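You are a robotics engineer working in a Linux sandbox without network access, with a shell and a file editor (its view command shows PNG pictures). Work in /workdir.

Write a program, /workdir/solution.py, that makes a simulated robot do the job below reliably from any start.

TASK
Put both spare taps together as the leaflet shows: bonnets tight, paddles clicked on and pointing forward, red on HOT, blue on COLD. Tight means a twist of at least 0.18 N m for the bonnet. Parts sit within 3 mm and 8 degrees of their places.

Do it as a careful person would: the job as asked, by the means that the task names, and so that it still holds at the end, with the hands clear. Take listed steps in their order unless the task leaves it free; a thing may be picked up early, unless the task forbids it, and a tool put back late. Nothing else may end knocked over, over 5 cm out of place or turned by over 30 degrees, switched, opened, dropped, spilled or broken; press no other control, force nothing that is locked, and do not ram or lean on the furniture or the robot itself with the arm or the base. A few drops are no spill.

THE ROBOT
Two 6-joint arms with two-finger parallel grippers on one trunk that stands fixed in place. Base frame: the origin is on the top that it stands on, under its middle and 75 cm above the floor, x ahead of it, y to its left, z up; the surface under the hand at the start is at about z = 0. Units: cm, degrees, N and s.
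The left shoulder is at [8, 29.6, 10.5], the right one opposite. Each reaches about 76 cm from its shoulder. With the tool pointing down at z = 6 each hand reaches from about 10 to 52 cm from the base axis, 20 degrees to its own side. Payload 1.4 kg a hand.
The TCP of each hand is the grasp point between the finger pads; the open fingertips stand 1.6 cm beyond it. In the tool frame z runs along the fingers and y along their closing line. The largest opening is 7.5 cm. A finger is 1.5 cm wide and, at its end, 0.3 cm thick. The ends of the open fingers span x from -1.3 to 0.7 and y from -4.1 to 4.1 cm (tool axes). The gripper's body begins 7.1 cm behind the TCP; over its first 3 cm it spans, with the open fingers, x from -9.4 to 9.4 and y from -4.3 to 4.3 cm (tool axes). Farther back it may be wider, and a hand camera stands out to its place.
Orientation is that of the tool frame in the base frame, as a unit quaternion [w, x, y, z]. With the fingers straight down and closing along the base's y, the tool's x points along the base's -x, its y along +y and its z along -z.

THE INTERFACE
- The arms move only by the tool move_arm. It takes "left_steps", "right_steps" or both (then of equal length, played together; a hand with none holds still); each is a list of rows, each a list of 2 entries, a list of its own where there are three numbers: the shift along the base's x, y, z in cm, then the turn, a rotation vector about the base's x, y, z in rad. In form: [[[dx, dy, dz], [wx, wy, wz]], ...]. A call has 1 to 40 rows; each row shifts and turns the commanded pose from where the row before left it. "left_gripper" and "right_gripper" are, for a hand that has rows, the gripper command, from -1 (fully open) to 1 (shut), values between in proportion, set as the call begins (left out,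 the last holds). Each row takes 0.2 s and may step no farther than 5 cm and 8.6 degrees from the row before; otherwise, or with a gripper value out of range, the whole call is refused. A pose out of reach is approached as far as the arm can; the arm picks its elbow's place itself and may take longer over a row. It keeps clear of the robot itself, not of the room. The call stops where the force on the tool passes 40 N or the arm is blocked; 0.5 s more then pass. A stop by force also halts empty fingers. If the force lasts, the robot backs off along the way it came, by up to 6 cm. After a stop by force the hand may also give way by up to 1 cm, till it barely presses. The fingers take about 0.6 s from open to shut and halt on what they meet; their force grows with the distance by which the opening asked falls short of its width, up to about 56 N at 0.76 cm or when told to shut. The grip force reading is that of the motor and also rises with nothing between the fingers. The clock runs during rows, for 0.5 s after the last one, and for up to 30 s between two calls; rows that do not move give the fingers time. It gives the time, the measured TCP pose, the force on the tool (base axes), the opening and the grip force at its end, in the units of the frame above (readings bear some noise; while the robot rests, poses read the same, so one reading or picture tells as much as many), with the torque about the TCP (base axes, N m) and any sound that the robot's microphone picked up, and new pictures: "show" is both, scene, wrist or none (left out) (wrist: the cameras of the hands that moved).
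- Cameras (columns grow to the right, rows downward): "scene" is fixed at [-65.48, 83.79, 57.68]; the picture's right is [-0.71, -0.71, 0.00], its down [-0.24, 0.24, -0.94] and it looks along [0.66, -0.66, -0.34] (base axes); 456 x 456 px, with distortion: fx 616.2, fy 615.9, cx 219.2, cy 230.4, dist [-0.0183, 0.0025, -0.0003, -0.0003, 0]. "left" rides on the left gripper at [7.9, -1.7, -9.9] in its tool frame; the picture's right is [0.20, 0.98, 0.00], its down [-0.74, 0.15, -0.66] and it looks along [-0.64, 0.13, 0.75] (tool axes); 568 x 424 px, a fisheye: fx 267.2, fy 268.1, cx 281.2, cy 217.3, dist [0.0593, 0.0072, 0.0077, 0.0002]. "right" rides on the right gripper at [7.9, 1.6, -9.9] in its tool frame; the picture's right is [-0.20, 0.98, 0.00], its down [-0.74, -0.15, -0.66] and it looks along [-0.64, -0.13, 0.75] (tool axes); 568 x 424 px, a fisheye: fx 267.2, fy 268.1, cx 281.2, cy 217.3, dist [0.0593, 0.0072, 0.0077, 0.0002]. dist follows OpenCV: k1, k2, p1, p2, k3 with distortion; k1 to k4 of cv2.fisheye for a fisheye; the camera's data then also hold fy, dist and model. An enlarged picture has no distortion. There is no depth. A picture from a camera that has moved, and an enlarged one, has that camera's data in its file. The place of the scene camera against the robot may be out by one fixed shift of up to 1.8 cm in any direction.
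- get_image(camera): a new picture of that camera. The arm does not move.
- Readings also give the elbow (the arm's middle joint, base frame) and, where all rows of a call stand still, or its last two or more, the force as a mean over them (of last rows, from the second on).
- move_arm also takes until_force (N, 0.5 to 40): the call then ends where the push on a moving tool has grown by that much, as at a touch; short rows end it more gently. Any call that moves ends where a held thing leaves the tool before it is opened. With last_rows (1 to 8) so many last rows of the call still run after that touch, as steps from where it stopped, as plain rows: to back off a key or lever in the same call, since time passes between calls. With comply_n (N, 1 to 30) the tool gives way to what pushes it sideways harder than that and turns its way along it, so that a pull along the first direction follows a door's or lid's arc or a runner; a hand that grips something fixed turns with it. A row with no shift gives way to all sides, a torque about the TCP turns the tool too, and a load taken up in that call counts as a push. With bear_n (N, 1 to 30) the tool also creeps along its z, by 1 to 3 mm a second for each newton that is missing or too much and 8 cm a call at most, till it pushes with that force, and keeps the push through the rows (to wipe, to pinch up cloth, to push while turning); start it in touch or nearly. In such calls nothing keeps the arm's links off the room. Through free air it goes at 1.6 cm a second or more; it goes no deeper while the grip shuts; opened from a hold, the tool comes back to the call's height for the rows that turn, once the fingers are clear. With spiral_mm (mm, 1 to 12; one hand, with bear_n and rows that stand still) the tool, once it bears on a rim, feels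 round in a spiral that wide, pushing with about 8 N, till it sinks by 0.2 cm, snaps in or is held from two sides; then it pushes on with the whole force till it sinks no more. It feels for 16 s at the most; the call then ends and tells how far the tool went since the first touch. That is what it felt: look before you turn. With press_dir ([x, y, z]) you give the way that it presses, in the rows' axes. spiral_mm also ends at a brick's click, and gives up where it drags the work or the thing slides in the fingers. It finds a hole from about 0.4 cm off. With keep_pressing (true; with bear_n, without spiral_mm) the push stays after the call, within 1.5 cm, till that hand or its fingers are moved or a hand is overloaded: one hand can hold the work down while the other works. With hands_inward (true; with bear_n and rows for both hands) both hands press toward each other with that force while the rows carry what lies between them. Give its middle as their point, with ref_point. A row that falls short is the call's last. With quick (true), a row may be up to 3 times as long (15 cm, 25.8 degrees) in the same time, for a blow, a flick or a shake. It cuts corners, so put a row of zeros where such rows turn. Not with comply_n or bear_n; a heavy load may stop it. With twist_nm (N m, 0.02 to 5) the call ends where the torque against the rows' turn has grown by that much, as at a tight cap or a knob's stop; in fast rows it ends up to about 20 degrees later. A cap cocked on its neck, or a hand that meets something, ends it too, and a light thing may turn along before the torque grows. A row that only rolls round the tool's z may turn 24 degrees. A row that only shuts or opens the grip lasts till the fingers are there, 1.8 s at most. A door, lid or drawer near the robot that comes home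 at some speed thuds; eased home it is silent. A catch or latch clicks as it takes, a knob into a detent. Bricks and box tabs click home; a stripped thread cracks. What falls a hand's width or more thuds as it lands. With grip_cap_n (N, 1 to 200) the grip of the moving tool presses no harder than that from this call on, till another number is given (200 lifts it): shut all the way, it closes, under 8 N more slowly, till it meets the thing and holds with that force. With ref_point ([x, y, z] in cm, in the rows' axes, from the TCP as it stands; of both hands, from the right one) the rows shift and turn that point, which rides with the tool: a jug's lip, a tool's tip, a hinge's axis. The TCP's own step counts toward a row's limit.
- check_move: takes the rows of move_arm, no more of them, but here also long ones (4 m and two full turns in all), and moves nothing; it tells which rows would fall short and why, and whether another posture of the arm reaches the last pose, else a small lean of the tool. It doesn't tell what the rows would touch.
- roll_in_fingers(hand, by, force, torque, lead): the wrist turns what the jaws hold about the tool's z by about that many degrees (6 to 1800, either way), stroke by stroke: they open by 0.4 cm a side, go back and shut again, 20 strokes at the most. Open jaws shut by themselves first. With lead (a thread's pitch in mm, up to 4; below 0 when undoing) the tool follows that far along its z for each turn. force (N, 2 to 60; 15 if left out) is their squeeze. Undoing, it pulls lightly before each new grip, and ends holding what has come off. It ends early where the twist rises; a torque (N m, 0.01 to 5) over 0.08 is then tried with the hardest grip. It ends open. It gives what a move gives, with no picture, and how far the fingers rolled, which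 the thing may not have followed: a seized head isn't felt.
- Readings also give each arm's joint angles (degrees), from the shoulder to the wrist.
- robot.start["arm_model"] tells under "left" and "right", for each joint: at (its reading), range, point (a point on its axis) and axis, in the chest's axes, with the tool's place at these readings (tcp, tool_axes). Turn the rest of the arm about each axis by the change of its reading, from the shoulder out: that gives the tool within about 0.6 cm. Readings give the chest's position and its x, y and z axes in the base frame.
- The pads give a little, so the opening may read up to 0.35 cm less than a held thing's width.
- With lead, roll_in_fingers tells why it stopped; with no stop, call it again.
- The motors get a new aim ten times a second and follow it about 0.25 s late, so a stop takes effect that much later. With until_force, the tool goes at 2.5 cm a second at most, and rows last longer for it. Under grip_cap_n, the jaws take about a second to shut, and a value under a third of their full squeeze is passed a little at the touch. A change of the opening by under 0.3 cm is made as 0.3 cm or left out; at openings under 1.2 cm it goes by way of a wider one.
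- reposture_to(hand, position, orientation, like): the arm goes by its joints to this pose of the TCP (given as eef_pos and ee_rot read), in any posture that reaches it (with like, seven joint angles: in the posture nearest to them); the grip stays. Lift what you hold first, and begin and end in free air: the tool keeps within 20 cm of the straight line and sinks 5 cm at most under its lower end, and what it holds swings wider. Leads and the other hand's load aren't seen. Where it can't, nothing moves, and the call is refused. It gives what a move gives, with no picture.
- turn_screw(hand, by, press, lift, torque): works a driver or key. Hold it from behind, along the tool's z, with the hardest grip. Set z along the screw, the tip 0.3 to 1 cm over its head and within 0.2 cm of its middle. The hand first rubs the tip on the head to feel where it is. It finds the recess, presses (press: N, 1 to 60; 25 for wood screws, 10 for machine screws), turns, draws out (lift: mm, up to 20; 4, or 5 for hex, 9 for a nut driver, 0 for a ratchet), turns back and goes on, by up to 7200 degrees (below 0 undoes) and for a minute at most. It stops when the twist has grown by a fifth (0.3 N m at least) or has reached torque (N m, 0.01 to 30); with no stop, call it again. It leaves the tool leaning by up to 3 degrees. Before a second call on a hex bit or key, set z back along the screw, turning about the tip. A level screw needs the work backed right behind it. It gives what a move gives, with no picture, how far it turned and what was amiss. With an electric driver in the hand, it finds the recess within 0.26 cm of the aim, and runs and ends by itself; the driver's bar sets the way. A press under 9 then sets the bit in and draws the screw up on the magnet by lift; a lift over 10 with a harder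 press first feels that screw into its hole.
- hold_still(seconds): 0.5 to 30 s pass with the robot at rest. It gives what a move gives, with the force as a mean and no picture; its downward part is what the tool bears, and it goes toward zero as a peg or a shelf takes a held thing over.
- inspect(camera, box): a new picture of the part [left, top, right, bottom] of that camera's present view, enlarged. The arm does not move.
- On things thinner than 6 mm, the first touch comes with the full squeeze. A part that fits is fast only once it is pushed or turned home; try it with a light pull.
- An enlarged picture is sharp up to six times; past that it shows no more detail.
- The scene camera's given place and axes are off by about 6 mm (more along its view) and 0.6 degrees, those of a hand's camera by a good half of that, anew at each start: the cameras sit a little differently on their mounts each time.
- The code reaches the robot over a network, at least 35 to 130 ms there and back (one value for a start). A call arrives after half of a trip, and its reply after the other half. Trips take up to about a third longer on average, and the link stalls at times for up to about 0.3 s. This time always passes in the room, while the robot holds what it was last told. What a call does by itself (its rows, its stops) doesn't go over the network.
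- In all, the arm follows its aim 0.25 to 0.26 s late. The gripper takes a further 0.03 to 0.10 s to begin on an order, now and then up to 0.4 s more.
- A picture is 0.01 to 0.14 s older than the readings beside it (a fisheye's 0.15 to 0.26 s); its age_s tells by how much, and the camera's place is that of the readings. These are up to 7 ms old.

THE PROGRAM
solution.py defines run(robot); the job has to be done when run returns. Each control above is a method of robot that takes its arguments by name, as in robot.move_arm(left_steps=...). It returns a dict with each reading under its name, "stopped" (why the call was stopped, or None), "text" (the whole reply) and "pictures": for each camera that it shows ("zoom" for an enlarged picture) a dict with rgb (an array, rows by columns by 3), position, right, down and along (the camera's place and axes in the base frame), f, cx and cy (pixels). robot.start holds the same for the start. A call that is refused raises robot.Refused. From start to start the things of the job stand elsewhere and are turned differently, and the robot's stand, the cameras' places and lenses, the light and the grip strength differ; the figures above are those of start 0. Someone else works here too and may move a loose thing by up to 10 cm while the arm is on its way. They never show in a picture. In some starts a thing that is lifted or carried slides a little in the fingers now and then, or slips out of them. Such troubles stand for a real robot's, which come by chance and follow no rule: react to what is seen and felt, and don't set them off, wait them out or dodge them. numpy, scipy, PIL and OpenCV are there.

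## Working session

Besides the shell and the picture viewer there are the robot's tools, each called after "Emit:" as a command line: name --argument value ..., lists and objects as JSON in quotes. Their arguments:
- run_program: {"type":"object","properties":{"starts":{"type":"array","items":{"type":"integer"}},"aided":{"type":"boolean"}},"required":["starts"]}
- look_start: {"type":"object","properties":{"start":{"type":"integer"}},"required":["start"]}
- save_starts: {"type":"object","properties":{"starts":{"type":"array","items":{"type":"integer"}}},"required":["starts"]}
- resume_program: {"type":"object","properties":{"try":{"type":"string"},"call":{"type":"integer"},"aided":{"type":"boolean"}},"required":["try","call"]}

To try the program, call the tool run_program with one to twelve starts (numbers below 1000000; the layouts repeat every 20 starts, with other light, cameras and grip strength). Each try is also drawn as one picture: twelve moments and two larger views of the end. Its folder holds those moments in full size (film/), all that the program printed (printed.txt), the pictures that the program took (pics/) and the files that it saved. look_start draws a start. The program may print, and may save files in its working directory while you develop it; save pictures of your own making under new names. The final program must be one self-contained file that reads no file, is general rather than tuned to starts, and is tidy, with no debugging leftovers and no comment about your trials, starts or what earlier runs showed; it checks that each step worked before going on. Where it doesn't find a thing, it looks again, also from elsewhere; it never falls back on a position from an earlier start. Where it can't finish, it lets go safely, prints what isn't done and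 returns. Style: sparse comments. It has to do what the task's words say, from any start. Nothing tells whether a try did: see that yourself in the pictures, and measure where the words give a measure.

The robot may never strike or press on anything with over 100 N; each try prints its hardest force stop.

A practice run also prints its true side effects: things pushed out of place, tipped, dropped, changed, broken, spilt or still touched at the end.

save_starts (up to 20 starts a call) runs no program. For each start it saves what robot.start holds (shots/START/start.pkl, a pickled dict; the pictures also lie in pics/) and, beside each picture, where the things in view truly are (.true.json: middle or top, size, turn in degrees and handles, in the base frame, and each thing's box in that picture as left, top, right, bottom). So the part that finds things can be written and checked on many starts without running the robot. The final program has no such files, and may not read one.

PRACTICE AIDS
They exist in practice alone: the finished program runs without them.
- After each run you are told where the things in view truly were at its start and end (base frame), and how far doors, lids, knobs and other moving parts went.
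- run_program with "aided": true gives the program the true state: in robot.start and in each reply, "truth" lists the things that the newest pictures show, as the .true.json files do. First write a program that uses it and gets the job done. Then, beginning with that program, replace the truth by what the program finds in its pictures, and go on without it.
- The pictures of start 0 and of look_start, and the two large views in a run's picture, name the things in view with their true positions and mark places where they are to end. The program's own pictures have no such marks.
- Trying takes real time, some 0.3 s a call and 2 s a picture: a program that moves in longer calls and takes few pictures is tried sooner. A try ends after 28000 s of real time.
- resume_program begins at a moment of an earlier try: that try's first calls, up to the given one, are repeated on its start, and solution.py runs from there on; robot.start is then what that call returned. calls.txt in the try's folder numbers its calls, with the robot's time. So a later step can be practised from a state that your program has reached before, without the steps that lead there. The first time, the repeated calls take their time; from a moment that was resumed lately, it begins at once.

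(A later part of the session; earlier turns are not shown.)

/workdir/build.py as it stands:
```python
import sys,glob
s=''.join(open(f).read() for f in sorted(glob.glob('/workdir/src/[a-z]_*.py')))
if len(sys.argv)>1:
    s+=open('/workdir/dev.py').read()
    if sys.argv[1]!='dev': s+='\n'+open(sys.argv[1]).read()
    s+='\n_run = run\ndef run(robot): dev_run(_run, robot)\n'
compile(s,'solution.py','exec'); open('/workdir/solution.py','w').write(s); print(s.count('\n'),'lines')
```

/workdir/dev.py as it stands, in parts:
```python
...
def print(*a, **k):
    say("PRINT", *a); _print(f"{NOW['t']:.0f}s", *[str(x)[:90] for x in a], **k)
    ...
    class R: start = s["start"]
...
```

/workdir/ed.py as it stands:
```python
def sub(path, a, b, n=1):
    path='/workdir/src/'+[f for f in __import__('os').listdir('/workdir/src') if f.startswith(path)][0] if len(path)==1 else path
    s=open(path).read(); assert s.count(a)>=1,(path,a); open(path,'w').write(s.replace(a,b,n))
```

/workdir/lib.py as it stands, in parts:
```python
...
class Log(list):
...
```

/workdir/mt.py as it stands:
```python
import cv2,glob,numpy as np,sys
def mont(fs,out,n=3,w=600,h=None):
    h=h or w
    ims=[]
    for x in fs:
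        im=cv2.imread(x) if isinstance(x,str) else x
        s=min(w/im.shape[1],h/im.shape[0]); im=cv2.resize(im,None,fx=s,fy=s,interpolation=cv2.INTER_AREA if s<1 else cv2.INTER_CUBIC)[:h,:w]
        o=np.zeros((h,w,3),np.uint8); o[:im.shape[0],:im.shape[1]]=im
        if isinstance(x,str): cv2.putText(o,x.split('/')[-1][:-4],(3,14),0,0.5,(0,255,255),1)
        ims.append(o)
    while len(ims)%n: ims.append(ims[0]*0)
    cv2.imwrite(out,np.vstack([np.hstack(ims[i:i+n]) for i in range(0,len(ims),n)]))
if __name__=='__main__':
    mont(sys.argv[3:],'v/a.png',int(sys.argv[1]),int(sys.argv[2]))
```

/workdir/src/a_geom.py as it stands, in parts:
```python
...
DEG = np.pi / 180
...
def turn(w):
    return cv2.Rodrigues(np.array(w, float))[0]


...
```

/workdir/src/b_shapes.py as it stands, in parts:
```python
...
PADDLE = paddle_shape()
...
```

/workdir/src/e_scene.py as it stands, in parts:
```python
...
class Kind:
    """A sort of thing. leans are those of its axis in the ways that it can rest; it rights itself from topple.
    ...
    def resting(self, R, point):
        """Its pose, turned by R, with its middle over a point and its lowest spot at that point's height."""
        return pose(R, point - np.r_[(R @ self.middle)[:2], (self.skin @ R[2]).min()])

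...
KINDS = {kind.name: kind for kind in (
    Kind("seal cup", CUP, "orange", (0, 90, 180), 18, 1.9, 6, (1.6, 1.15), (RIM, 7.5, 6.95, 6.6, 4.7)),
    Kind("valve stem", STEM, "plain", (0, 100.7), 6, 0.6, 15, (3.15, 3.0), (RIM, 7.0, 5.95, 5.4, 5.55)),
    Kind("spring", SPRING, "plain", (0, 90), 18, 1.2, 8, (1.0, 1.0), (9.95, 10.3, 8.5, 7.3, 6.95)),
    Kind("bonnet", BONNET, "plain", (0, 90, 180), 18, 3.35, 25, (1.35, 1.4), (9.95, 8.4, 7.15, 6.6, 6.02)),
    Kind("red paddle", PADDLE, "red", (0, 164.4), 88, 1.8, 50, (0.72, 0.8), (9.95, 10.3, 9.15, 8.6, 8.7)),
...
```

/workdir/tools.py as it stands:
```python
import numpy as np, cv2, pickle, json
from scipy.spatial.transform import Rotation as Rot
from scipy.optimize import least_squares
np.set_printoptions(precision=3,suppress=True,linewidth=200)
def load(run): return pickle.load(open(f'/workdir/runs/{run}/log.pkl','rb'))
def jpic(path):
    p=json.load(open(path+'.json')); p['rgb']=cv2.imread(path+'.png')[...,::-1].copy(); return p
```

```bash
cd /workdir && (timeout 550 python3 t51.py 3 red 1 8 > o1.txt 2>&1; timeout 250 python3 t51.py 3 bonnet 1 8 >> o1.txt 2>&1 ) & cd /workdir; timeout 550 python3 t51.py 15 cup 1 14 > o2.txt 2>&1; cat o1.txt o2.txt
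```

```text
3 [ 17. -22.] 108 COLD 9.6 R(r14 ro66 p-31)>R(r25 ro84 p49) 10.5 R(r25 ro-104 p0)>R(r25 ro0 p0) 6.7 R(r24 ro0 p46)>R(r23 ro-55 p-31) 8.9 R(r21 ro-63 p46)>R(r23 ro-55 p-31) LOOP
3 [ 28. -32.] -24 COLD 12.2 R(r24 ro-48 p-31)>R(r22 ro-63 p50) 10.3 R(r24 ro-58 p-29)>R(r22 ro-63 p50) 10.3 R(r24 ro-58 p-29)>R(r22 ro-63 p50) 10.3 R(r24 ro-58 p-29)>R(r22 ro-63 p50) LOOP
3 [ 26. -27.] 84 COLD 13.1 R(r21 ro102 p-31)>R(r24 ro55 p50) 12.6 R(r26 ro22 p-1)>R(r25 ro-95 p-0) 7.5 R(r25 ro87 p46)>R(r23 ro-55 p-31) 8.9 R(r21 ro-63 p46)>R(r23 ro-55 p-31) LOOP
3 [ 18. -12.] 6 COLD 12.4 R(r23 ro59 p-0)>R(r23 ro-53 p0) 6.9 R(r22 ro23 p46)>R(r23 ro-55 p-31) 8.9 R(r21 ro-63 p46)>R(r23 ro-55 p-31) 8.9 R(r21 ro-63 p46)>R(r23 ro-55 p-31) LOOP
3 [ 37. -19.] 53 COLD 13.7 R(r34 ro-118 p0)>R(r23 ro20 p-0) 6.8 R(r22 ro-10 p46)>R(r23 ro-55 p-31) 8.9 R(r21 ro-63 p46)>R(r23 ro-55 p-31) 8.9 R(r21 ro-63 p46)>R(r23 ro-55 p-31) LOOP
15 [31.  1.] -56 HOT 10.6 R(r39 ro74 p46)>R(r24 ro31 p-31) 0.0 R(r24 ro0 p-0)>R(r25 ro-0 p-0) HOT 24s
15 [ 16. -15.] -127 HOT 8.4 R(r18 ro-2 p-0)>R(r24 ro-88 p-0) 4.4 R(r24 ro90 p-31)>R(r23 ro2 p49) 0.0 R(r24 ro0 p-0)>R(r25 ro-0 p-0) HOT 59s
15 [37. -1.] 124 HOT 5.6 R(r42 ro80 p-31)>R(r23 ro2 p49) 0.0 R(r24 ro0 p-0)>R(r25 ro-0 p-0) HOT 2s
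15 [28.  9.] -173 HOT 7.0 L(r30 ro52 p46)>L(r33 ro-82 p-31) 0.1 R(r32 ro0 p-0)>R(r25 ro-0 p-0) HOT 8s
15 [ 35. -27.] -97 COLD 18.0 R(r29 ro-12 p15)>R(r24 ro11 p15) 4.6 R(r25 ro-78 p-31)>R(r23 ro2 p49) 0.0 R(r24 ro0 p-0)>R(r22 ro0 p-0) COLD 40s
15 [27.  9.] -61 HOT 8.0 R(r44 ro59 p46)>R(r24 ro31 p-31) 0.0 R(r24 ro0 p-0)>R(r25 ro-0 p-0) HOT 18s
15 [ 35. -22.] 168 HOT 12.1 R(r31 ro48 p-0)>R(r24 ro-13 p0) 4.4 R(r24 ro90 p-31)>R(r23 ro2 p49) 0.0 R(r24 ro0 p-0)>R(r25 ro-0 p-0) HOT 57s
15 [32. -1.] -50 HOT 9.3 R(r39 ro83 p-0)>R(r24 ro-88 p-0) 4.4 R(r24 ro90 p-31)>R(r23 ro2 p49) 0.0 R(r24 ro0 p-0)>R(r25 ro-0 p-0) HOT 54s
15 [ 28. -37.] 108 COLD 10.2 R(r23 ro-56 p-0)>R(r24 ro-88 p-0) 4.7 R(r24 ro90 p-31)>R(r23 ro2 p49) 0.0 R(r24 ro0 p-0)>R(r22 ro0 p-0) COLD 61s
15 [21. -9.] -153 HOT 6.2 R(r25 ro-28 p46)>R(r24 ro31 p-31) 0.0 R(r24 ro0 p-0)>R(r25 ro-0 p-0) HOT 10s
15 [ 21. -29.] -118 COLD 10.7 R(r15 ro60 p-0)>R(r24 ro-88 p0) 4.7 R(r24 ro90 p-31)>R(r23 ro2 p49) 0.0 R(r24 ro0 p-0)>R(r22 ro0 p-0) COLD 77s
15 [ 21. -40.] -166 COLD 10.4 R(r18 ro-43 p-0)>R(r24 ro11 p0) 4.6 R(r25 ro-78 p-31)>R(r23 ro2 p49) 0.0 R(r24 ro0 p-0)>R(r22 ro0 p-0) COLD 62s
```

```bash
cd /workdir && python3 - <<'E'
from ed import sub
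sub('e', '''    Kind("red paddle", PADDLE, "red", (0, 164.4), 88,''', '''    Kind("red paddle", PADDLE, "red", (0, 164.4), 18,''')
sub('e', '''    Kind("blue paddle", PADDLE, "blue", (0, 164.4), 88,''', '''    Kind("blue paddle", PADDLE, "blue", (0, 164.4), 18,''')
sub('g', '''            if abs(short) > kind.topple or abs(R[2, 1]) > 0.2:
                continue
''', '''            tipped = R @ turn([0, -short, 0]) @ held.T[:3, :3]
            # A paddle stood on the tip of its blade falls right side up.
            topple = 88 * DEG if not kind.round and lean == 0 and tipped[2, 0] < 0 else kind.topple
            if abs(short) > topple or abs(R[2, 1]) > 0.2:
                continue
''')
sub('g', '''kind.resting(spin @ R @ turn([0, -short, 0]) @ held.T[:3, :3], spot)''', '''kind.resting(spin @ tipped, spot)''')
sub('g', '''abs(short) / kind.topple + ''', '''abs(short) / topple + ''')
E
timeout 200 python3 t51.py 3 red 1 3; grep -h "stop/heard" runs/02*/trace.txt | awk '{print $NF}' | sort | uniq -c; python3 build.py dev
```

```text
3 [ 17. -22.] 108 COLD 9.6 R(r14 ro66 p-31)>R(r25 ro84 p49) 10.5 R(r25 ro-104 p0)>R(r25 ro0 p0) 6.7 R(r24 ro0 p46)>R(r23 ro-55 p-31) 8.9 R(r21 ro-63 p46)>R(r23 ro-55 p-31) LOOP
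3 [ 28. -32.] -24 COLD 12.2 R(r24 ro-48 p-31)>R(r22 ro-63 p50) 10.3 R(r24 ro-58 p-29)>R(r22 ro-63 p50) 10.3 R(r24 ro-58 p-29)>R(r22 ro-63 p50) 10.3 R(r24 ro-58 p-29)>R(r22 ro-63 p50) LOOP
    246 None
     24 snap
      2 thud
2213 lines
```

Emit:
run_program --starts '[235,239,240,241,242,252,254,258]' --aided true

```text
start 235: the program ran to its end; ended at 853 s after 532 calls; force stops 0; side effects: none; picture: runs/024_start235/film.png
truly, at the start (base frame, cm): seal cup middle [19.1, -20.9, 1.5], turned 3.0 degrees; valve stem middle [24.6, 1.2, 2.7], turned 130.0 degrees; spring middle [30.2, 13.7, 0.7], turned 81.0 degrees; seal cup middle [25.9, -47.4, 1.5], turned -23.0 degrees; valve stem middle [20.4, -33.3, 2.7], turned 14.0 degrees; spring middle [24.9, -41.3, 1.2], turned 77.0 degrees; bonnet middle [28.1, -8.7, 1.8], turned -78.0 degrees; red paddle middle [31.5, -46.5, 1.3], turned -90.0 degrees; bonnet middle [29.7, -40.5, 1.8], turned 47.0 degrees; blue paddle middle [22.3, 13.0, 0.8], turned 168.0 degrees; red hot water paddle middle [45.4, 20.1, 20.0], turned to -0.0 degrees (shut 0.0, open 20.0); blue cold water paddle middle [45.0, 9.8, 20.0], turned to -0.0 degrees (shut 0.0, open 20.0); drip tray grille middle [48.2, 15.2, 2.8], turned -92.0 degrees; drip tray middle [48.2, 15.2, 1.9], turned -92.0 degrees; water dispenser middle [59.0, 14.7, 19.3], turned -92.0 degrees; tap holder middle [28.5, -23.0, 3.8], turned -90.0 degrees
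truly, at the end (base frame, cm): valve stem middle [28.3, -28.0, 7.7], turned 46.0 degrees; bonnet middle [28.3, -18.0, 7.3], turned -88.0 degrees; red paddle middle [26.2, -18.0, 9.5], turned -90.0 degrees; bonnet middle [28.3, -28.0, 7.3], turned 7.0 degrees; blue paddle middle [26.2, -28.0, 9.5], turned -90.0 degrees; tap holder middle [28.5, -23.0, 3.8], turned -90.0 degrees; tap kit board middle [28.5, -23.0, 0.7], turned -90.0 degrees; red hot water paddle middle [45.4, 20.1, 20.0], turned to -0.0 degrees (shut 0.0, open 20.0); leaflet middle [54.7, -49.5, 13.3], turned -96.0 degrees; blue cold water paddle middle [45.0, 9.8, 20.0], turned to -0.0 degrees (shut 0.0, open 20.0); drip tray grille middle [48.2, 15.2, 2.8], turned -92.0 degrees; drip tray middle [48.2, 15.2, 1.9], turned -92.0 degrees; water dispenser middle [59.0, 14.7, 19.3], turned -92.0 degrees; grey and yellow cloth middle [57.3, -12.7, 1.1], its own corners [[49.1, -6.0, 0.3], [44.2, -5.5, 0.3], [55.0, -2.2, 0.3], [48.2, -9.5, 0.8]], 32% lying open
truly, parts that move: red hot water paddle turns from 0 (shut) to 20 (open) degrees: -0 at the start, -0 to -0 on the way, -0 at the end; blue cold water paddle turns from 0 (shut) to 20 (open) degrees: -0 at the start, -0 to -0 on the way, -0 at the end
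251s stopped in row 5 (right hand): the held thing left the tool; trying again
853s both taps are put together
853s real 2215 cpu 117 calls 532

start 239: the program ran to its end; ended at 844 s after 451 calls; force stops 0; side effects: none; picture: runs/024_start239/film.png
truly, at the start (base frame, cm): seal cup middle [20.6, -6.7, 1.5], turned -96.0 degrees; valve stem middle [32.5, 14.9, 2.7], turned 77.0 degrees; spring middle [18.4, 14.9, 1.2], turned 125.0 degrees; seal cup middle [16.6, -2.3, 1.5], turned -66.0 degrees; valve stem middle [20.9, -2.8, 2.7], turned 150.0 degrees; bonnet middle [32.4, 10.5, 1.8], turned -90.0 degrees; red paddle middle [29.5, -32.8, 1.3], turned 168.0 degrees; bonnet middle [33.1, -21.8, 1.8], turned -134.0 degrees; blue paddle middle [15.4, 24.6, 0.8], turned 160.0 degrees; leaflet middle [55.1, -29.1, 13.3], turned -82.0 degrees; red hot water paddle middle [45.4, 35.1, 20.0], turned to -0.0 degrees (shut 0.0, open 20.0); blue cold water paddle middle [45.0, 24.8, 20.0], turned to -0.0 degrees (shut 0.0, open 20.0); drip tray grille middle [48.2, 30.2, 2.8], turned -92.0 degrees; drip tray middle [48.2, 30.2, 1.9], turned -92.0 degrees; tap holder middle [28.5, -8.0, 3.8], turned -90.0 degrees; tap kit board middle [28.5, -8.0, 0.7], turned -90.0 degrees
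truly, at the end (base frame, cm): valve stem middle [28.3, -13.0, 7.7], turned 121.0 degrees; bonnet middle [28.3, -3.0, 7.3], turned 178.0 degrees; red paddle middle [26.2, -3.0, 9.5], turned -90.0 degrees; bonnet middle [28.2, -13.0, 7.3], turned -171.0 degrees; blue paddle middle [26.2, -13.0, 9.5], turned -90.0 degrees; red hot water paddle middle [45.4, 35.1, 20.0], turned to -0.0 degrees (shut 0.0, open 20.0); blue cold water paddle middle [45.0, 24.8, 20.0], turned to -0.0 degrees (shut 0.0, open 20.0); drip tray grille middle [48.2, 30.2, 2.8], turned -92.0 degrees; drip tray middle [48.2, 30.2, 1.9], turned -92.0 degrees; leaflet middle [55.1, -29.1, 13.3], turned -82.0 degrees; tap holder middle [28.5, -8.0, 3.8], turned -90.0 degrees; tap kit board middle [28.5, -8.0, 0.7], turned -90.0 degrees; dispenser plug middle [37.0, -72.5, 18.0], turned 180.0 degrees; water dispenser middle [59.0, 29.7, 19.3], turned -92.0 degrees; bottle seat middle [61.3, 29.6, 35.3], turned -92.0 degrees
truly, parts that move: red hot water paddle turns from 0 (shut) to 20 (open) degrees: -0 at the start, -0 to -0 on the way, -0 at the end; blue cold water paddle turns from 0 (shut) to 20 (open) degrees: -0 at the start, -0 to -0 on the way, -0 at the end
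217s stopped in row 20 (right hand): the held thing left the tool; trying again
844s both taps are put together
844s real 2304 cpu 119 calls 451

start 240: the program ran to its end; ended at 1541 s after 786 calls; force stops 0; side effects: none; picture: runs/024_start240/film.png
truly, at the start (base frame, cm): seal cup middle [18.1, -0.6, 1.5], turned 68.0 degrees; valve stem middle [17.2, 34.0, 2.2], turned -167.0 degrees; spring middle [26.6, 31.7, 0.6], turned -180.0 degrees; seal cup middle [24.5, -17.3, 1.5], turned 142.0 degrees; valve stem middle [16.6, -15.8, 2.7], turned -138.0 degrees; spring middle [17.8, 3.2, 1.2], turned 103.0 degrees; bonnet middle [33.1, 17.1, 1.8], turned 162.0 degrees; red paddle middle [30.0, -22.1, 1.3], turned -12.0 degrees; bonnet middle [30.0, -13.0, 1.8], turned -90.0 degrees; blue paddle middle [32.2, 28.6, 1.3], turned 77.0 degrees; leaflet middle [53.0, -31.2, 13.3], turned -90.0 degrees; blue cold water paddle middle [45.0, 34.8, 20.0], turned to -0.0 degrees (shut 0.0, open 20.0); tap holder middle [28.5, 2.0, 3.8], turned -90.0 degrees; tap kit board middle [28.5, 2.0, 0.7], turned -90.0 degrees; drip tray grille middle [48.2, 40.2, 2.8], turned -92.0 degrees; red hot water paddle middle [45.4, 45.1, 20.0], turned to -0.0 degrees (shut 0.0, open 20.0)
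truly, at the end (base frame, cm): bonnet middle [28.3, 7.0, 7.3], turned 48.0 degrees; red paddle middle [26.2, 7.0, 9.5], turned -90.0 degrees; bonnet middle [28.2, -3.0, 7.3], turned -80.0 degrees; blue paddle middle [26.2, -3.0, 9.5], turned -90.0 degrees; blue cold water paddle middle [45.0, 34.8, 20.0], turned to -0.0 degrees (shut 0.0, open 20.0); red hot water paddle middle [45.4, 45.1, 20.0], turned to -0.0 degrees (shut 0.0, open 20.0); drip tray grille middle [48.2, 40.2, 2.8], turned -92.0 degrees; drip tray middle [48.2, 40.2, 1.9], turned -92.0 degrees; dispenser plug middle [37.0, -62.5, 18.0], turned 180.0 degrees; leaflet middle [53.0, -31.2, 13.3], turned -90.0 degrees; water dispenser middle [59.0, 39.7, 19.3], turned -92.0 degrees; tap holder middle [28.4, 2.0, 3.8], turned -90.0 degrees; tap kit board middle [28.5, 2.0, 0.7], turned -90.0 degrees; grey and yellow cloth middle [57.3, 12.3, 1.1], its own corners [[49.1, 19.0, 0.3], [44.2, 19.5, 0.3], [55.0, 22.8, 0.3], [48.2, 15.5, 0.8]], 32% lying open
truly, parts that move: blue cold water paddle turns from 0 (shut) to 20 (open) degrees: -0 at the start, -0 to -0 on the way, -0 at the end; red hot water paddle turns from 0 (shut) to 20 (open) degrees: -0 at the start, -0 to -0 on the way, -0 at the end
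174s stopped in row 9 (right hand): the held thing left the tool; trying again
278s no way found to get the part onto a tap; trying again
278s no way found to get the part onto a tap; trying again
361s no seal cup is to be had; trying again
487s the seal cup is not where it was; trying again
542s the seal cup is not where it was; trying again
822s the valve stem did not go onto the COLD tap; trying again
1484s stopped in row 35 (left hand): the held thing left the tool; trying again
1541s both taps are put together
1541s real 3976 cpu 559 calls 786

start 241: the program ran to its end; ended at 1398 s after 750 calls; force stops 0; side effects: none; picture: runs/024_start241/film.png
truly, at the start (base frame, cm): seal cup middle [17.9, 10.1, 1.5], turned 33.0 degrees; valve stem middle [15.5, 22.0, 2.2], turned -56.0 degrees; spring middle [25.2, 22.7, 1.2], turned -24.0 degrees; seal cup middle [17.1, -15.4, 1.5], turned 72.0 degrees; valve stem middle [20.3, -9.2, 2.7], turned 86.0 degrees; spring middle [18.7, 5.1, 1.2], turned 0.0 degrees; bonnet middle [30.0, 17.0, 1.8], turned -90.0 degrees; red paddle middle [26.2, -24.1, 1.3], turned 62.0 degrees; bonnet middle [32.9, -14.3, 1.8], turned 103.0 degrees; blue paddle middle [29.6, 31.8, 1.1], turned -109.0 degrees; blue cold water paddle middle [45.0, 34.8, 20.0], turned to -0.0 degrees (shut 0.0, open 20.0); leaflet middle [59.9, -22.1, 13.3], turned -95.0 degrees; tap holder middle [28.5, 2.0, 3.8], turned -90.0 degrees; tap kit board middle [28.5, 2.0, 0.7], turned -90.0 degrees; drip tray grille middle [48.2, 40.2, 2.8], turned -92.0 degrees; red hot water paddle middle [45.4, 45.1, 20.0], turned to -0.0 degrees (shut 0.0, open 20.0)
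truly, at the end (base frame, cm): valve stem middle [28.3, -3.0, 7.7], turned 80.0 degrees; bonnet middle [28.3, 7.0, 7.3], turned -132.0 degrees; red paddle middle [26.2, 7.0, 9.5], turned -90.0 degrees; bonnet middle [28.3, -3.0, 7.3], turned 114.0 degrees; blue paddle middle [26.2, -3.0, 9.5], turned -90.0 degrees; blue cold water paddle middle [45.0, 34.8, 20.0], turned to -0.0 degrees (shut 0.0, open 20.0); red hot water paddle middle [45.4, 45.1, 20.0], turned to -0.0 degrees (shut 0.0, open 20.0); drip tray grille middle [48.2, 40.2, 2.8], turned -92.0 degrees; dispenser plug middle [37.0, -62.5, 18.0], turned 180.0 degrees; drip tray middle [48.2, 40.2, 1.9], turned -92.0 degrees; water dispenser middle [59.0, 39.7, 19.3], turned -92.0 degrees; leaflet middle [59.9, -22.1, 13.3], turned -95.0 degrees; tap holder middle [28.5, 2.0, 3.8], turned -90.0 degrees; tap kit board middle [28.5, 2.0, 0.7], turned -90.0 degrees; bottle seat middle [61.3, 39.6, 35.3], turned -92.0 degrees; grey and yellow cloth middle [57.3, 12.3, 1.1], its own corners [[49.1, 19.0, 0.3], [44.2, 19.5, 0.3], [55.0, 22.8, 0.3], [48.2, 15.5, 0.8]], 32% lying open
truly, parts that move: blue cold water paddle turns from 0 (shut) to 20 (open) degrees: -0 at the start, -0 to -0 on the way, -0 at the end; red hot water paddle turns from 0 (shut) to 20 (open) degrees: -0 at the start, -0 to -0 on the way, -0 at the end
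94s stopped in row 5 (left hand): the held thing left the tool; trying again
265s the seal cup is not where it was; trying again
377s no seal cup is to be had; trying again
450s the seal cup is not where it was; trying again
539s no seal cup is to be had; trying again
616s the seal cup is not where it was; trying again
1398s both taps are put together
1398s real 3360 cpu 365 calls 750

start 242: the program ran to its end; ended at 1046 s after 657 calls; force stops 0; side effects: none; picture: runs/024_start242/film.png
truly, at the start (base frame, cm): seal cup middle [19.8, 2.9, 1.5], turned -84.0 degrees; valve stem middle [16.9, 24.3, 2.2], turned 155.0 degrees; spring middle [19.1, 18.8, 1.2], turned -95.0 degrees; seal cup middle [33.1, -33.8, 1.5], turned 33.0 degrees; valve stem middle [26.6, -33.7, 2.7], turned 8.0 degrees; bonnet middle [29.4, 9.5, 1.8], turned -63.0 degrees; red paddle middle [19.3, -9.5, 1.3], turned -146.0 degrees; bonnet middle [30.9, -26.4, 1.8], turned 119.0 degrees; blue paddle middle [33.7, 21.0, 1.1], turned 179.0 degrees; red hot water paddle middle [45.4, 35.1, 20.0], turned to -0.0 degrees (shut 0.0, open 20.0); leaflet middle [57.7, -34.6, 13.3], turned -89.0 degrees; blue cold water paddle middle [45.0, 24.8, 20.0], turned to -0.0 degrees (shut 0.0, open 20.0); drip tray grille middle [48.2, 30.2, 2.8], turned -92.0 degrees; drip tray middle [48.2, 30.2, 1.9], turned -92.0 degrees; tap holder middle [28.5, -8.0, 3.8], turned -90.0 degrees; tap kit board middle [28.5, -8.0, 0.7], turned -90.0 degrees
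truly, at the end (base frame, cm): bonnet middle [28.3, -3.0, 7.3], turned -128.0 degrees; red paddle middle [26.3, -3.0, 9.5], turned -90.0 degrees; bonnet middle [28.3, -13.0, 7.3], turned 169.0 degrees; blue paddle middle [26.2, -13.0, 9.5], turned -90.0 degrees; red hot water paddle middle [45.4, 35.1, 20.0], turned to -0.0 degrees (shut 0.0, open 20.0); blue cold water paddle middle [45.0, 24.8, 20.0], turned to -0.0 degrees (shut 0.0, open 20.0); drip tray grille middle [48.2, 30.2, 2.8], turned -92.0 degrees; drip tray middle [48.2, 30.2, 1.9], turned -92.0 degrees; leaflet middle [57.7, -34.6, 13.3], turned -89.0 degrees; tap holder middle [28.5, -8.0, 3.8], turned -90.0 degrees; tap kit board middle [28.5, -8.0, 0.7], turned -90.0 degrees; dispenser plug middle [37.0, -72.5, 18.0], turned 180.0 degrees; water dispenser middle [59.0, 29.7, 19.3], turned -92.0 degrees; bottle seat middle [61.3, 29.6, 35.3], turned -92.0 degrees
truly, parts that move: red hot water paddle turns from 0 (shut) to 20 (open) degrees: -0 at the start, -0 to -0 on the way, -0 at the end; blue cold water paddle turns from 0 (shut) to 20 (open) degrees: -0 at the start, -0 to -0 on the way, -0 at the end
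456s the spring did not go onto the HOT tap; trying again
474s the spring did not go onto the HOT tap; trying again
504s the bonnet is not where it was; trying again
915s the right arm cannot reach [28.9 -3.7 12.3]; trying again
1046s both taps are put together
1046s real 2861 cpu 162 calls 657

start 252: the program ran to its end; ended at 993 s after 581 calls; force stops 0; side effects: none; picture: runs/024_start252/film.png
truly, at the start (base frame, cm): seal cup middle [18.4, 4.2, 1.5], turned -118.0 degrees; valve stem middle [24.9, 21.1, 2.2], turned 129.0 degrees; spring middle [38.8, 20.3, 0.7], turned 19.0 degrees; seal cup middle [19.5, -38.4, 1.5], turned -20.0 degrees; valve stem middle [23.7, -34.0, 2.7], turned -59.0 degrees; spring middle [25.7, -30.6, 1.2], turned -128.0 degrees; bonnet middle [29.0, 2.7, 1.8], turned -73.0 degrees; red paddle middle [29.4, -37.6, 1.3], turned 28.0 degrees; bonnet middle [31.8, -28.0, 1.8], turned 1.0 degrees; blue paddle middle [25.6, 11.5, 1.3], turned -172.0 degrees; red hot water paddle middle [45.4, 30.1, 20.0], turned to -0.0 degrees (shut 0.0, open 20.0); leaflet middle [55.7, -44.5, 13.3], turned -94.0 degrees; tap holder middle [28.5, -13.0, 3.8], turned -90.0 degrees; tap kit board middle [28.5, -13.0, 0.7], turned -90.0 degrees; blue cold water paddle middle [45.0, 19.8, 20.0], turned to -0.0 degrees (shut 0.0, open 20.0); drip tray grille middle [48.2, 25.2, 2.8], turned -92.0 degrees
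truly, at the end (base frame, cm): bonnet middle [28.2, -18.0, 7.3], turned -145.0 degrees; red paddle middle [26.2, -8.0, 9.5], turned -90.0 degrees; bonnet middle [28.3, -8.0, 7.3], turned -55.0 degrees; blue paddle middle [26.2, -18.0, 9.5], turned -90.0 degrees; red hot water paddle middle [45.4, 30.1, 20.0], turned to -0.0 degrees (shut 0.0, open 20.0); blue cold water paddle middle [45.0, 19.8, 20.0], turned to -0.0 degrees (shut 0.0, open 20.0); tap holder middle [28.5, -13.0, 3.8], turned -90.0 degrees; tap kit board middle [28.5, -13.0, 0.7], turned -90.0 degrees; drip tray grille middle [48.2, 25.2, 2.8], turned -92.0 degrees; drip tray middle [48.2, 25.2, 1.9], turned -92.0 degrees; leaflet middle [55.7, -44.5, 13.3], turned -94.0 degrees; water dispenser middle [59.0, 24.7, 19.3], turned -92.0 degrees; dispenser plug middle [37.0, -77.5, 18.0], turned 180.0 degrees; bottle seat middle [61.3, 24.6, 35.3], turned -92.0 degrees
truly, parts that move: red hot water paddle turns from 0 (shut) to 20 (open) degrees: -0 at the start, -0 to -0 on the way, -0 at the end; blue cold water paddle turns from 0 (shut) to 20 (open) degrees: -0 at the start, -0 to -0 on the way, -0 at the end
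702s no way found to get the part onto a tap; trying again
702s no way found to get the part onto a tap; trying again
768s no red paddle is to be had; trying again
768s no way found to get the part onto a tap; trying again
768s no way found to get the part onto a tap; trying again
839s no red paddle is to be had; trying again
993s both taps are put together
993s real 2570 cpu 185 calls 581

start 254: the program ran to its end; ended at 734 s after 430 calls; force stops 0; side effects: none; picture: runs/024_start254/film.png
truly, at the start (base frame, cm): seal cup middle [19.7, -17.2, 1.5], turned -107.0 degrees; valve stem middle [25.8, 14.9, 2.2], turned -102.0 degrees; spring middle [27.1, 2.8, 1.2], turned -124.0 degrees; seal cup middle [20.8, -27.3, 1.5], turned 13.0 degrees; valve stem middle [24.5, -42.0, 2.7], turned 57.0 degrees; bonnet middle [30.0, -8.0, 1.8], turned -90.0 degrees; red paddle middle [31.5, -46.5, 1.3], turned -90.0 degrees; bonnet middle [34.2, -40.6, 1.8], turned 81.0 degrees; blue paddle middle [17.5, 9.4, 0.8], turned 93.0 degrees; tap holder middle [28.5, -23.0, 3.8], turned -90.0 degrees; tap kit board middle [28.5, -23.0, 0.7], turned -90.0 degrees; red hot water paddle middle [45.4, 20.1, 20.0], turned to -0.0 degrees (shut 0.0, open 20.0); drip tray grille middle [48.2, 15.2, 2.8], turned -92.0 degrees; blue cold water paddle middle [45.0, 9.8, 20.0], turned to -0.0 degrees (shut 0.0, open 20.0); drip tray middle [48.2, 15.2, 1.9], turned -92.0 degrees; grey and yellow cloth middle [57.3, -12.7, 1.1], its own corners [[49.1, -6.0, 0.3], [44.2, -5.5, 0.3], [55.0, -2.2, 0.3], [48.2, -9.5, 0.8]], 32% lying open
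truly, at the end (base frame, cm): valve stem middle [28.2, -18.0, 7.7], turned -142.0 degrees; spring middle [28.1, -18.0, 7.6], turned -154.0 degrees; seal cup middle [28.2, -18.0, 5.7], turned -30.0 degrees; spring middle [28.2, -28.0, 7.6], turned -9.0 degrees; bonnet middle [28.2, -28.0, 7.3], turned 170.0 degrees; red paddle middle [26.2, -18.0, 9.5], turned -90.0 degrees; bonnet middle [28.3, -18.0, 7.3], turned 90.0 degrees; blue paddle middle [26.2, -28.0, 9.5], turned -90.0 degrees; tap holder middle [28.5, -23.0, 3.8], turned -90.0 degrees; tap kit board middle [28.5, -23.0, 0.7], turned -90.0 degrees; red hot water paddle middle [45.4, 20.1, 20.0], turned to -0.0 degrees (shut 0.0, open 20.0); leaflet middle [56.1, -52.7, 13.3], turned -101.0 degrees; drip tray grille middle [48.2, 15.2, 2.8], turned -92.0 degrees; blue cold water paddle middle [45.0, 9.8, 20.0], turned to -0.0 degrees (shut 0.0, open 20.0); drip tray middle [48.2, 15.2, 1.9], turned -92.0 degrees; water dispenser middle [59.0, 14.7, 19.3], turned -92.0 degrees
truly, parts that move: red hot water paddle turns from 0 (shut) to 20 (open) degrees: -0 at the start, -0 to -0 on the way, -0 at the end; blue cold water paddle turns from 0 (shut) to 20 (open) degrees: -0 at the start, -0 to -0 on the way, -0 at the end
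187s stopped in row 14 (right hand): the held thing left the tool; trying again
734s both taps are put together
734s real 1943 cpu 94 calls 430

start 258: the program ran to its end; ended at 1486 s after 838 calls; force stops 0; side effects: none; picture: runs/024_start258/film.png
truly, at the start (base frame, cm): seal cup middle [17.0, 21.7, 1.5], turned -35.0 degrees; valve stem middle [25.1, 32.6, 2.7], turned -149.0 degrees; spring middle [16.0, 44.9, 0.7], turned -72.0 degrees; seal cup middle [20.1, 18.0, 1.5], turned -170.0 degrees; valve stem middle [20.5, -11.8, 2.7], turned -10.0 degrees; bonnet middle [28.8, 26.0, 1.8], turned -73.0 degrees; red paddle middle [31.5, -11.5, 1.3], turned -90.0 degrees; bonnet middle [29.1, -5.5, 1.8], turned 18.0 degrees; blue paddle middle [32.6, 42.5, 1.1], turned 159.0 degrees; tap holder middle [28.5, 12.0, 3.8], turned -90.0 degrees; tap kit board middle [28.5, 12.0, 0.7], turned -90.0 degrees; grey and yellow cloth middle [57.3, 22.3, 1.1], its own corners [[49.1, 29.0, 0.3], [44.2, 29.5, 0.3], [55.0, 32.8, 0.3], [48.2, 25.5, 0.8]], 32% lying open; dispenser plug middle [37.0, -52.5, 18.0], turned 180.0 degrees; blue cold water paddle middle [45.0, 44.8, 20.0], turned to -0.0 degrees (shut 0.0, open 20.0); leaflet middle [60.6, -7.9, 13.3], turned -89.0 degrees; drip tray grille middle [48.2, 50.2, 2.8], turned -92.0 degrees
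truly, at the end (base frame, cm): valve stem middle [28.3, 7.0, 7.7], turned -49.0 degrees; bonnet middle [28.3, 16.9, 7.3], turned -114.0 degrees; red paddle middle [26.3, 16.9, 9.5], turned -89.0 degrees; bonnet middle [28.3, 6.9, 7.3], turned -70.0 degrees; blue paddle middle [26.2, 6.9, 9.5], turned -90.0 degrees; blue cold water paddle middle [45.0, 44.8, 20.0], turned to -0.0 degrees (shut 0.0, open 20.0); red hot water paddle middle [45.4, 55.1, 20.0], turned to -0.0 degrees (shut 0.0, open 20.0); drip tray grille middle [48.2, 50.2, 2.8], turned -92.0 degrees; drip tray middle [48.2, 50.2, 1.9], turned -92.0 degrees; tap holder middle [28.5, 11.9, 3.8], turned -90.0 degrees; tap kit board middle [28.5, 12.0, 0.7], turned -90.0 degrees; water dispenser middle [59.0, 49.7, 19.3], turned -92.0 degrees; grey and yellow cloth middle [57.3, 22.3, 1.1], its own corners [[49.1, 29.0, 0.3], [44.2, 29.5, 0.3], [55.0, 32.8, 0.3], [48.2, 25.5, 0.8]], 32% lying open; insulating frame middle [41.5, 59.5, -19.6], turned -90.0 degrees
truly, parts that move: blue cold water paddle turns from 0 (shut) to 20 (open) degrees: -0 at the start, -0 to -0 on the way, -0 at the end; red hot water paddle turns from 0 (shut) to 20 (open) degrees: -0 at the start, -0 to -0 on the way, -0 at the end
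112s stopped in row 4 (left hand): the held thing left the tool; trying again
270s stopped in row 12 (left hand): the held thing left the tool; trying again
976s the left arm cannot reach [ 33.1 -10.5   9.5]; trying again
977s the left arm cannot reach [ 33.3 -12.1   7.4]; trying again
1079s something is in the way of the fingers at the blue paddle; trying again
1096s something is in the way of the fingers at the blue paddle; trying again
1114s something is in the way of the fingers at the blue paddle; trying again
1197s no blue paddle is to be had; trying again
1226s something is in the way of the fingers at the blue paddle; trying again
1247s something is in the way of the fingers at the blue paddle; trying again
1279s something is in the way of the fingers at the blue paddle; trying again
1308s no way found to get the part onto a tap; trying again
1308s no way found to get the part onto a tap; trying again
1308s the left arm finds no clear way; trying again
1398s no blue paddle is to be had; trying again
1486s both taps are put together
1486s real 3542 cpu 456 calls 838
```

```bash
cd /workdir; cat > t56.py <<'E'
from lib import *
import sys
for d in sorted(glob.glob(f'/workdir/runs/{sys.argv[1]}*_start*')):
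    L=Log(d); last={}; hy=None
    for n,k,r in L:
        T=r.get('truth') or []
        for t in T:
            if t['name']=='tap holder': hy=t['centre'][1]
        for t in T:
            if t['name'] in KINDS and hy is not None:
                for s in (1,-1):
                    c=t['centre']
                    if np.hypot(c[0]-28.28,c[1]-hy-5*s)<.6 and c[2]<9: last[s,t['name']]=(c[2],t['tilt'])
    print(d.split('/')[-1],' | '.join(' '.join(f"{last.get((s,n))}" for n in list(KINDS)[:4]) for s in(1,-1)))
E
timeout 300 python3 t56.py 023; timeout 300 python3 t56.py 024; sed -n '/left the tool/,/insist fit .*valve/p' runs/024_start241/trace.txt | cut -c1-170 | grep -v "board\|  map" | head -150
```

```text
023_start225 (5.7, 0) (7.7, 0) (7.6, 0) (7.3, 0) | (5.7, 0) (7.7, 0) (7.6, 0) (7.3, 0)
023_start228 (5.7, 0) (7.7, 0) (7.6, 0) (7.3, 0) | (5.7, 0) (7.7, 0) (7.6, 0) (7.3, 0)
023_start229 (5.7, 0) (7.7, 0) (7.6, 0) (7.3, 0) | (5.7, 0) (7.7, 0) (7.6, 0) (7.3, 0)
023_start230 (5.7, 0) (7.7, 0) (7.6, 0) (7.3, 0) | (5.7, 0) (7.7, 0) (7.6, 0) (7.3, 0)
023_start233 (5.7, 0) (7.7, 0) (7.6, 0) (7.3, 0) | (5.7, 0) (7.7, 0) (7.6, 0) (7.3, 0)
023_start235 (5.7, 0) None None None | None None None None
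023_start236 (5.7, 0) (7.7, 0) (7.6, 0) (7.3, 0) | (5.7, 0) (7.7, 0) (7.6, 0) (7.3, 0)
023_start237 (5.7, 0) (7.7, 0) (7.6, 0) (7.3, 0) | (5.7, 0) (7.7, 0) (7.6, 0) (7.3, 0)
024_start235 (5.7, 0) (7.7, 0) (7.6, 0) (7.3, 0) | (5.7, 0) (7.7, 0) (7.6, 0) (7.3, 0)
024_start239 (5.7, 0) (7.7, 0) (7.6, 0) (7.3, 0) | (5.7, 0) (7.7, 0) (7.6, 0) (7.3, 0)
024_start240 (5.7, 0) (7.7, 0) (7.6, 0) (7.3, 0) | (5.7, 0) (7.7, 0) (7.6, 0) (7.3, 0)
024_start241 (5.7, 0) (7.7, 0) (7.6, 0) (7.3, 0) | (5.7, 0) (7.7, 0) (7.6, 0) (7.3, 0)
024_start242 (5.7, 0) (7.7, 0) (7.6, 0) (7.3, 0) | (5.7, 0) (7.7, 0) (7.6, 0) (7.3, 0)
024_start252 (5.7, 0) (7.7, 0) (7.6, 0) (7.3, 0) | (5.7, 0) (7.7, 0) (7.6, 0) (7.3, 0)
024_start254 (5.7, 0) (7.7, 0) (7.6, 0) (7.3, 0) | (5.7, 0) (7.7, 0) (7.6, 0) (7.3, 0)
024_start258 (5.7, 0) (7.7, 0) (7.6, 0) (7.3, 0) | (5.7, 0) (7.7, 0) (7.6, 0) (7.3, 0)
[62 c62 94s]   stop/heard: stopped in row 5 (left hand): the held thing left the tool; the comman None
[62 c62 94s] PRINT stopped in row 5 (left hand): the held thing left the tool; trying again
[62 c62 94s]  recover
[65 c65 99s]  search seal cup
[68 c68 102s]   sight 68 seal cup 0.70; valve stem 0.67; spring 0.48
[69 c69 102s]   sight 69 blue paddle 0.61; valve stem 0.80; spring 0.55
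[70 c70 102s]   sight 70 spring 0.51
[73 c73 109s]   sight 73 bonnet 0.80; spring 0.54; valve stem 0.67
[74 c74 109s]   sight 74 blue paddle 0.56; valve stem 0.67; bonnet 0.77; spring 0.51
[75 c75 109s]   sight 75 bonnet 0.80
[80 c80 125s]   sight 80 seal cup 0.64; bonnet 0.57; spring 0.58
[81 c81 125s]  choose right cost 1.5 G [ 16.88 -15.51   3.22] yaw 38 pitch -0  seal cup [ 16.88 -15.51   1.52] lean 0 yaw 0 sc 0.87
[85 c85 132s]   sight 85 seal cup 0.89
[85 c85 132s]   relocate 85 seal cup [ 16.91 -15.51   1.52] lean 0 yaw 0 sc 0.89 [ 0.28 -0.08 -0.02]
[86 c86 132s]   relocate 86 seal cup [ 16.91 -15.51   1.52] lean 0 yaw -0 sc 0.92 [ 0.05  0.07 -0.02]
[87 c87 132s]  choose right cost 1.3 G [ 16.92 -15.51   3.21] yaw 38 pitch -0  seal cup [ 16.91 -15.51   1.52] lean 0 yaw -0 sc 0.89
[89 c89 135s]   relocate 89 seal cup [ 16.93 -15.44   1.55] lean 0 yaw -0 sc 0.91 [0.12 0.72 0.3 ]
[90 c90 137s]   lower left 0.07 z 3.31 F [-1.6, 1.0, 0.1]
[92 c92 141s]   close 1.56 4.30 F [0.3, 0.0, -0.8]
[93 c93 141s]   held 93 True 0.75 open 1.56 mid [-0.07 -0.01  1.5 ] moved [-0.4  -0.11 -0.73] [ 0.02 -0.41 -0.09]
[94 c94 143s]  insert right cost 0.9 G [27.99 -3.26  9.15] yaw 35 pitch -0 COLD
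[98 c98 146s]   held 98 True 0.73 open 1.56 mid [-0.08 -0.01  1.51] moved [-0.1  -0.01  0.09] [-0.14 -0.04  0.06]
[98 c98 146s]   tap 98 COLD moved [ 0.33  0.46 -0.11] part [ 0.47  0.72 91.01] lean [-0.4  -0.43]
[101 c101 150s]   held 101 True 0.77 open 1.56 mid [-0.06 -0.01  1.49] moved [ 0.12  0.02 -0.21] [ 0.09 -0.1  -0.11]
[101 c101 150s]   tap 101 COLD moved [-0.47  1.04 -0.26] part [-0.36 -1.42 74.54] lean [0.13 0.15]
[103 c103 151s]   held 103 True 0.76 open 1.56 mid [-0.06 -0.01  1.48] moved [ 0.    0.04 -0.05] [-0.    0.01 -0.11]
[103 c103 151s]   tap 103 COLD moved [-0.38  0.32 -0.  ] part [ 0.95  0.13 74.54] lean [-0.27 -0.1 ]
[105 c105 152s]   held 105 True 0.77 open 1.56 mid [-0.06 -0.01  1.48] moved [ 0.02 -0.02  0.01] [ 0.03  0.01 -0.09]
[105 c105 152s]   tap 105 COLD moved [-0.06 -0.04 -0.11] part [ 0.9   0.14 74.63] lean [-0.27 -0.07]
[107 c107 154s]   held 107 True 0.75 open 1.56 mid [-0.06 -0.01  1.48] moved [ 0.01  0.02 -0.06] [ 0.   -0.03 -0.05]
[107 c107 154s]   tap 107 COLD moved [-0.54 -0.05  0.14] part [ 1.28  1.01 75.9 ] lean [-0.01  0.13]
[109 c109 157s]   stop/heard: stopped in row 2 (right hand): the force on the tool changed by as muc None
[109 c109 157s]   lower left 0.20 z 9.35 F [-0.8, -1.2, -0.1]
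[110 c110 157s]   held 110 True 0.73 open 1.56 mid [-0.04 -0.01  1.45] moved [ 0.25 -0.02 -0.32] [ 0.01  4.06 -0.33]
[113 c113 161s]   tap 113 COLD moved [-0.3   1.22 -0.21] part None lean None
[113 c113 161s]   on_tap 113 (array([-0.11, -0.06,  6.41]), 0.88, 'lean', 20, 'yaw', -1.5)
[114 c114 165s]   lower left 0.22 z 9.27 F [-1.1, 0.0, 0.2]
[116 c116 169s]   close 1.53 5.10 F [1.0, 1.6, 1.2]
[117 c117 169s]   held 117 True 0.46 open 1.53 mid [ 0.18 -0.03  1.53] moved [-0.22  0.06 -0.15] [-0.78  0.49 -0.27]
[118 c118 171s]  put_down right cost 1.8 G [ 24.86 -13.21   3.05] yaw 4 pitch 21 
[121 c121 175s]   sight 121 valve stem 0.90
[121 c121 175s]   relocate 121 valve stem [20.1  -9.37  2.75] lean 0 yaw -0 sc 0.90 [ 0.17 -0.43 -0.05]
[122 c122 175s]   held 122 True 0.46 open 1.53 mid [ 0.3  -0.06  1.3 ] moved [ 1.16 -0.24 -2.29] [-0.66 -3.95 -0.94]
[123 c123 180s]   stop/heard: stopped in row 3 (right hand): the force on the tool changed by as muc None
[123 c123 180s]   lower left 0.31 z 3.05 F [-0.9, -1.3, 0.5]
[125 c125 183s]  choose right cost 1.1 G [ 25.24 -13.23   3.25] yaw 26 pitch -0  seal cup [ 25.24 -13.23   1.55] lean 0 yaw 150 sc 1.00
[128 c128 186s]   sight 128 seal cup 0.90
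[128 c128 186s]   relocate 128 seal cup [ 25.45 -13.3    1.51] lean 0 yaw 150 sc 0.90 [ 2.15 -0.7  -0.46]
[129 c129 186s]   relocate 129 seal cup [ 25.45 -13.3    1.51] lean 0 yaw -0 sc 0.92 [ 0.02  0.04 -0.06]
[129 c129 186s]  choose right cost 1.2 G [ 25.45 -13.3    3.21] yaw 26 pitch -0  seal cup [ 25.45 -13.3    1.51] lean 0 yaw -0 sc 0.90
[131 c131 189s]   relocate 131 seal cup [ 25.46 -13.24   1.51] lean 0 yaw -0 sc 0.92 [ 0.09  0.57 -0.  ]
[132 c132 191s]   lower left -0.03 z 3.18 F [0.4, 0.0, 0.0]
[133 c133 194s]   close 1.43 10.10 F [0.6, -0.6, -0.1]
[134 c134 194s]   held 134 True 0.83 open 1.43 mid [-0.08 -0.03  1.56] moved [-0.08 -0.27 -0.71] [ 0.93  0.39 -0.34]
[135 c135 196s]  insert right cost 0.7 G [27.99 -3.31  9.21] yaw 50 pitch 0 COLD
[138 c138 200s]   held 138 True 0.70 open 1.43 mid [-0.08 -0.02  1.55] moved [-0.01  0.03 -0.06] [-0.07  0.01 -0.02]
[138 c138 200s]   tap 138 COLD moved [ 0.21  0.44 -0.02] part [ 1.15 -0.55 91.23] lean [-0.4  -0.22]
[141 c141 203s]   held 141 True 0.71 open 1.43 mid [-0.07 -0.02  1.54] moved [ 0.07 -0.   -0.05] [-0.04 -0.04 -0.04]
[141 c141 203s]   tap 141 COLD moved [ 0.95  0.   -0.17] part [-0.58 -0.52 74.16] lean [0.39 0.22]
[143 c143 205s]   held 143 True 0.70 open 1.43 mid [-0.07 -0.03  1.55] moved [-0.01 -0.02  0.06] [ 0.    0.02 -0.06]
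[143 c143 205s]   tap 143 COLD moved [-0.53  0.57 -0.07] part [-0.17  0.23 74.11] lean [0.25 0.03]
[144 c144 206s]   lower left 0.00 z 9.20 F [0.3, 1.0, 0.7]
[145 c145 206s]   held 145 True 0.69 open 1.43 mid [-0.06 -0.02  1.53] moved [ 0.11  0.06 -0.25] [0.04 0.02 0.09]
[148 c148 209s]   tap 148 COLD moved [ 0.63  0.56 -0.05] part None lean None
[148 c148 209s]   on_tap 148 (array([-0.01,  0.02,  4.72]), 0.82, 'lean', 0, 'yaw', 0.0)
[148 c148 209s] ==== insist fit ['seal cup']
[148 c148 209s]  choose left cost 5.9 G [15.86  8.69  2.44] yaw -146 pitch -31  seal cup [16.42  9.08  1.45] lean 90 yaw -146 sc 0.64
[154 c154 241s]   sight 154 seal cup 0.61; spring 0.71
[154 c154 241s]   relocate 154 seal cup [16.49  8.92  1.33] lean 90 yaw -147 sc 0.49 [ 0.65 -1.6  -1.2 ]
[154 c154 241s]   relocate 154 spring [18.5   4.85  1.19] lean 0 yaw -0 sc 0.71 [ 0.71 -0.76 -0.1 ]
[155 c155 241s]   relocate 155 seal cup [16.42  8.93  1.21] lean 90 yaw 123 sc 0.50 [-0.07 -0.22 -1.39]
[155 c155 241s]  choose left cost 6.9 G [15.92  9.7   2.22] yaw -57 pitch 46  seal cup [16.42  8.93  1.21] lean 90 yaw 123 sc 0.61
[159 c159 265s]   relocate 159 None None
[159 c159 265s] PRINT the seal cup is not where it was; trying again
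[159 c159 265s]  recover
[160 c160 267s]  search seal cup
[163 c163 272s]   sight 163 seal cup 0.58; spring 0.45
[164 c164 272s]   sight 164 seal cup 0.57; valve stem 0.74; spring 0.66; spring 0.50; bonnet 0.82
[165 c165 272s]   sight 165 spring 0.51; valve stem 0.64
[168 c168 279s]   sight 168 seal cup 0.68; bonnet 0.82; spring 0.31; spring 0.56; spring 0.43
[173 c173 291s]   sight 173 
[174 c174 291s]   sight 174 valve stem 0.76; spring 0.46
[179 c179 304s]   sight 179 valve stem 0.64
[180 c180 304s]   sight 180 seal cup 0.63; valve stem 0.67; spring 0.43; spring 0.55
[181 c181 304s]   sight 181 spring 0.51
[184 c184 312s]   sight 184 valve stem 0.71; spring 0.47
[185 c185 312s]   sight 185 valve stem 0.71
[186 c186 312s]   sight 186 bonnet 0.77; spring 0.63
[189 c189 321s]   sight 189 spring 0.86; blue paddle 0.62; bonnet 0.88
[190 c190 321s]   sight 190 
[191 c191 321s]   sight 191 
[194 c194 326s]   sight 194 blue paddle 0.83
[195 c195 326s]   sight 195 
[196 c196 326s]   sight 196 
[199 c199 331s]   sight 199 
[203 c203 339s]   sight 203 red paddle 0.83; bonnet 0.76
[204 c204 339s]   sight 204 
[207 c207 345s]   sight 207 red paddle 0.90; spring 0.27
[208 c208 345s]   sight 208 red paddle 0.85; valve stem 0.65; spring 0.29
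[209 c209 345s]   sight 209 bonnet 0.85; valve stem 0.71
[212 c212 352s]   sight 212 red paddle 0.91; bonnet 0.83
[213 c213 352s]   sight 213 valve stem 0.67
[214 c214 352s]   sight 214 valve stem 0.70; bonnet 0.85
[217 c217 361s]   sight 217 
[222 c222 377s]   tap 222 HOT moved [ 0.75  0.05 -0.31] part None lean None
[222 c222 377s]   on_tap 222 None
[222 c222 377s] PRINT no seal cup is to be had; trying again
[222 c222 377s]  recover
[222 c222 377s]  search seal cup
[225 c225 384s]   sight 225 seal cup 0.63; spring 0.51
[225 c225 384s]  choose left cost 7.6 G [15.94  8.55  2.41] yaw -147 pitch -31  seal cup [16.52  8.92  1.42] lean 90 yaw -147 sc 0.63
[228 c228 416s]   sight 228 seal cup 0.64; spring 0.71
[228 c228 416s]   relocate 228 seal cup [16.47  8.91  1.44] lean 90 yaw -148 sc 0.50 [-0.54 -0.13  0.23]
[228 c228 416s]   relocate 228 spring [18.5   4.83  1.18] lean 0 yaw -0 sc 0.71 [-0.   -0.2  -0.09]
[229 c229 416s]   relocate 229 seal cup [16.41  8.92  1.26] lean 90 yaw 122 sc 0.52 [ 0.03 -0.16 -0.66]
[229 c229 416s]  choose left cost 8.9 G [15.92  9.7   2.22] yaw -58 pitch 46  seal cup [16.41  8.92  1.26] lean 90 yaw 122 sc 0.64
[233 c233 450s]   relocate 233 None None
[233 c233 450s] PRINT the seal cup is not where it was; trying again
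[233 c233 450s]  recover
[234 c234 452s]  search seal cup
[237 c237 456s]   sight 237 
[238 c238 456s]   sight 238 seal cup 0.55; spring 0.63; valve stem 0.81; spring 0.44; bonnet 0.78
[239 c239 456s]   sight 239 valve stem 0.69; spring 0.49
[244 c244 470s]   sight 244 
[245 c245 470s]   sight 245 valve stem 0.83
[250 c250 482s]   sight 250 spring 0.40
[251 c251 482s]   sight 251 blue paddle 0.65; valve stem 0.79; spring 0.57; spring 0.38
[252 c252 482s]   sight 252 seal cup 0.60; spring 0.47
[255 c255 490s]   sight 255 valve stem 0.66; spring 0.56
[256 c256 490s]   sight 256 blue paddle 0.57; bonnet 0.77; valve stem 0.66; spring 0.58
[257 c257 490s]   sight 257 spring 0.61; bonnet 0.80
[260 c260 498s]   sight 260 blue paddle 0.71; spring 0.73
[261 c261 498s]   sight 261 
[262 c262 498s]   sight 262 
[265 c265 502s]   sight 265 blue paddle 0.82
[266 c266 502s]   sight 266 
[267 c267 502s]   sight 267 
[271 c271 509s]   sight 271 
[272 c272 509s]   sight 272 red paddle 0.86; bonnet 0.82
[273 c273 509s]   sight 273 
[276 c276 514s]   sight 276 
[279 c279 518s]   sight 279 red paddle 0.89; bonnet 0.79
[280 c280 518s]   sight 280 valve stem 0.72
[281 c281 518s]   sight 281 valve stem 0.79; bonnet 0.83
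[284 c284 523s]   sight 284 bonnet 0.87
[285 c285 523s]   sight 285 
[290 c290 539s]   tap 290 HOT moved [ 0.76  0.04 -0.37] part None lean None
[290 c290 539s]   on_tap 290 None
[290 c290 539s] PRINT no seal cup is to be had; trying again
[290 c290 539s]  recover
```

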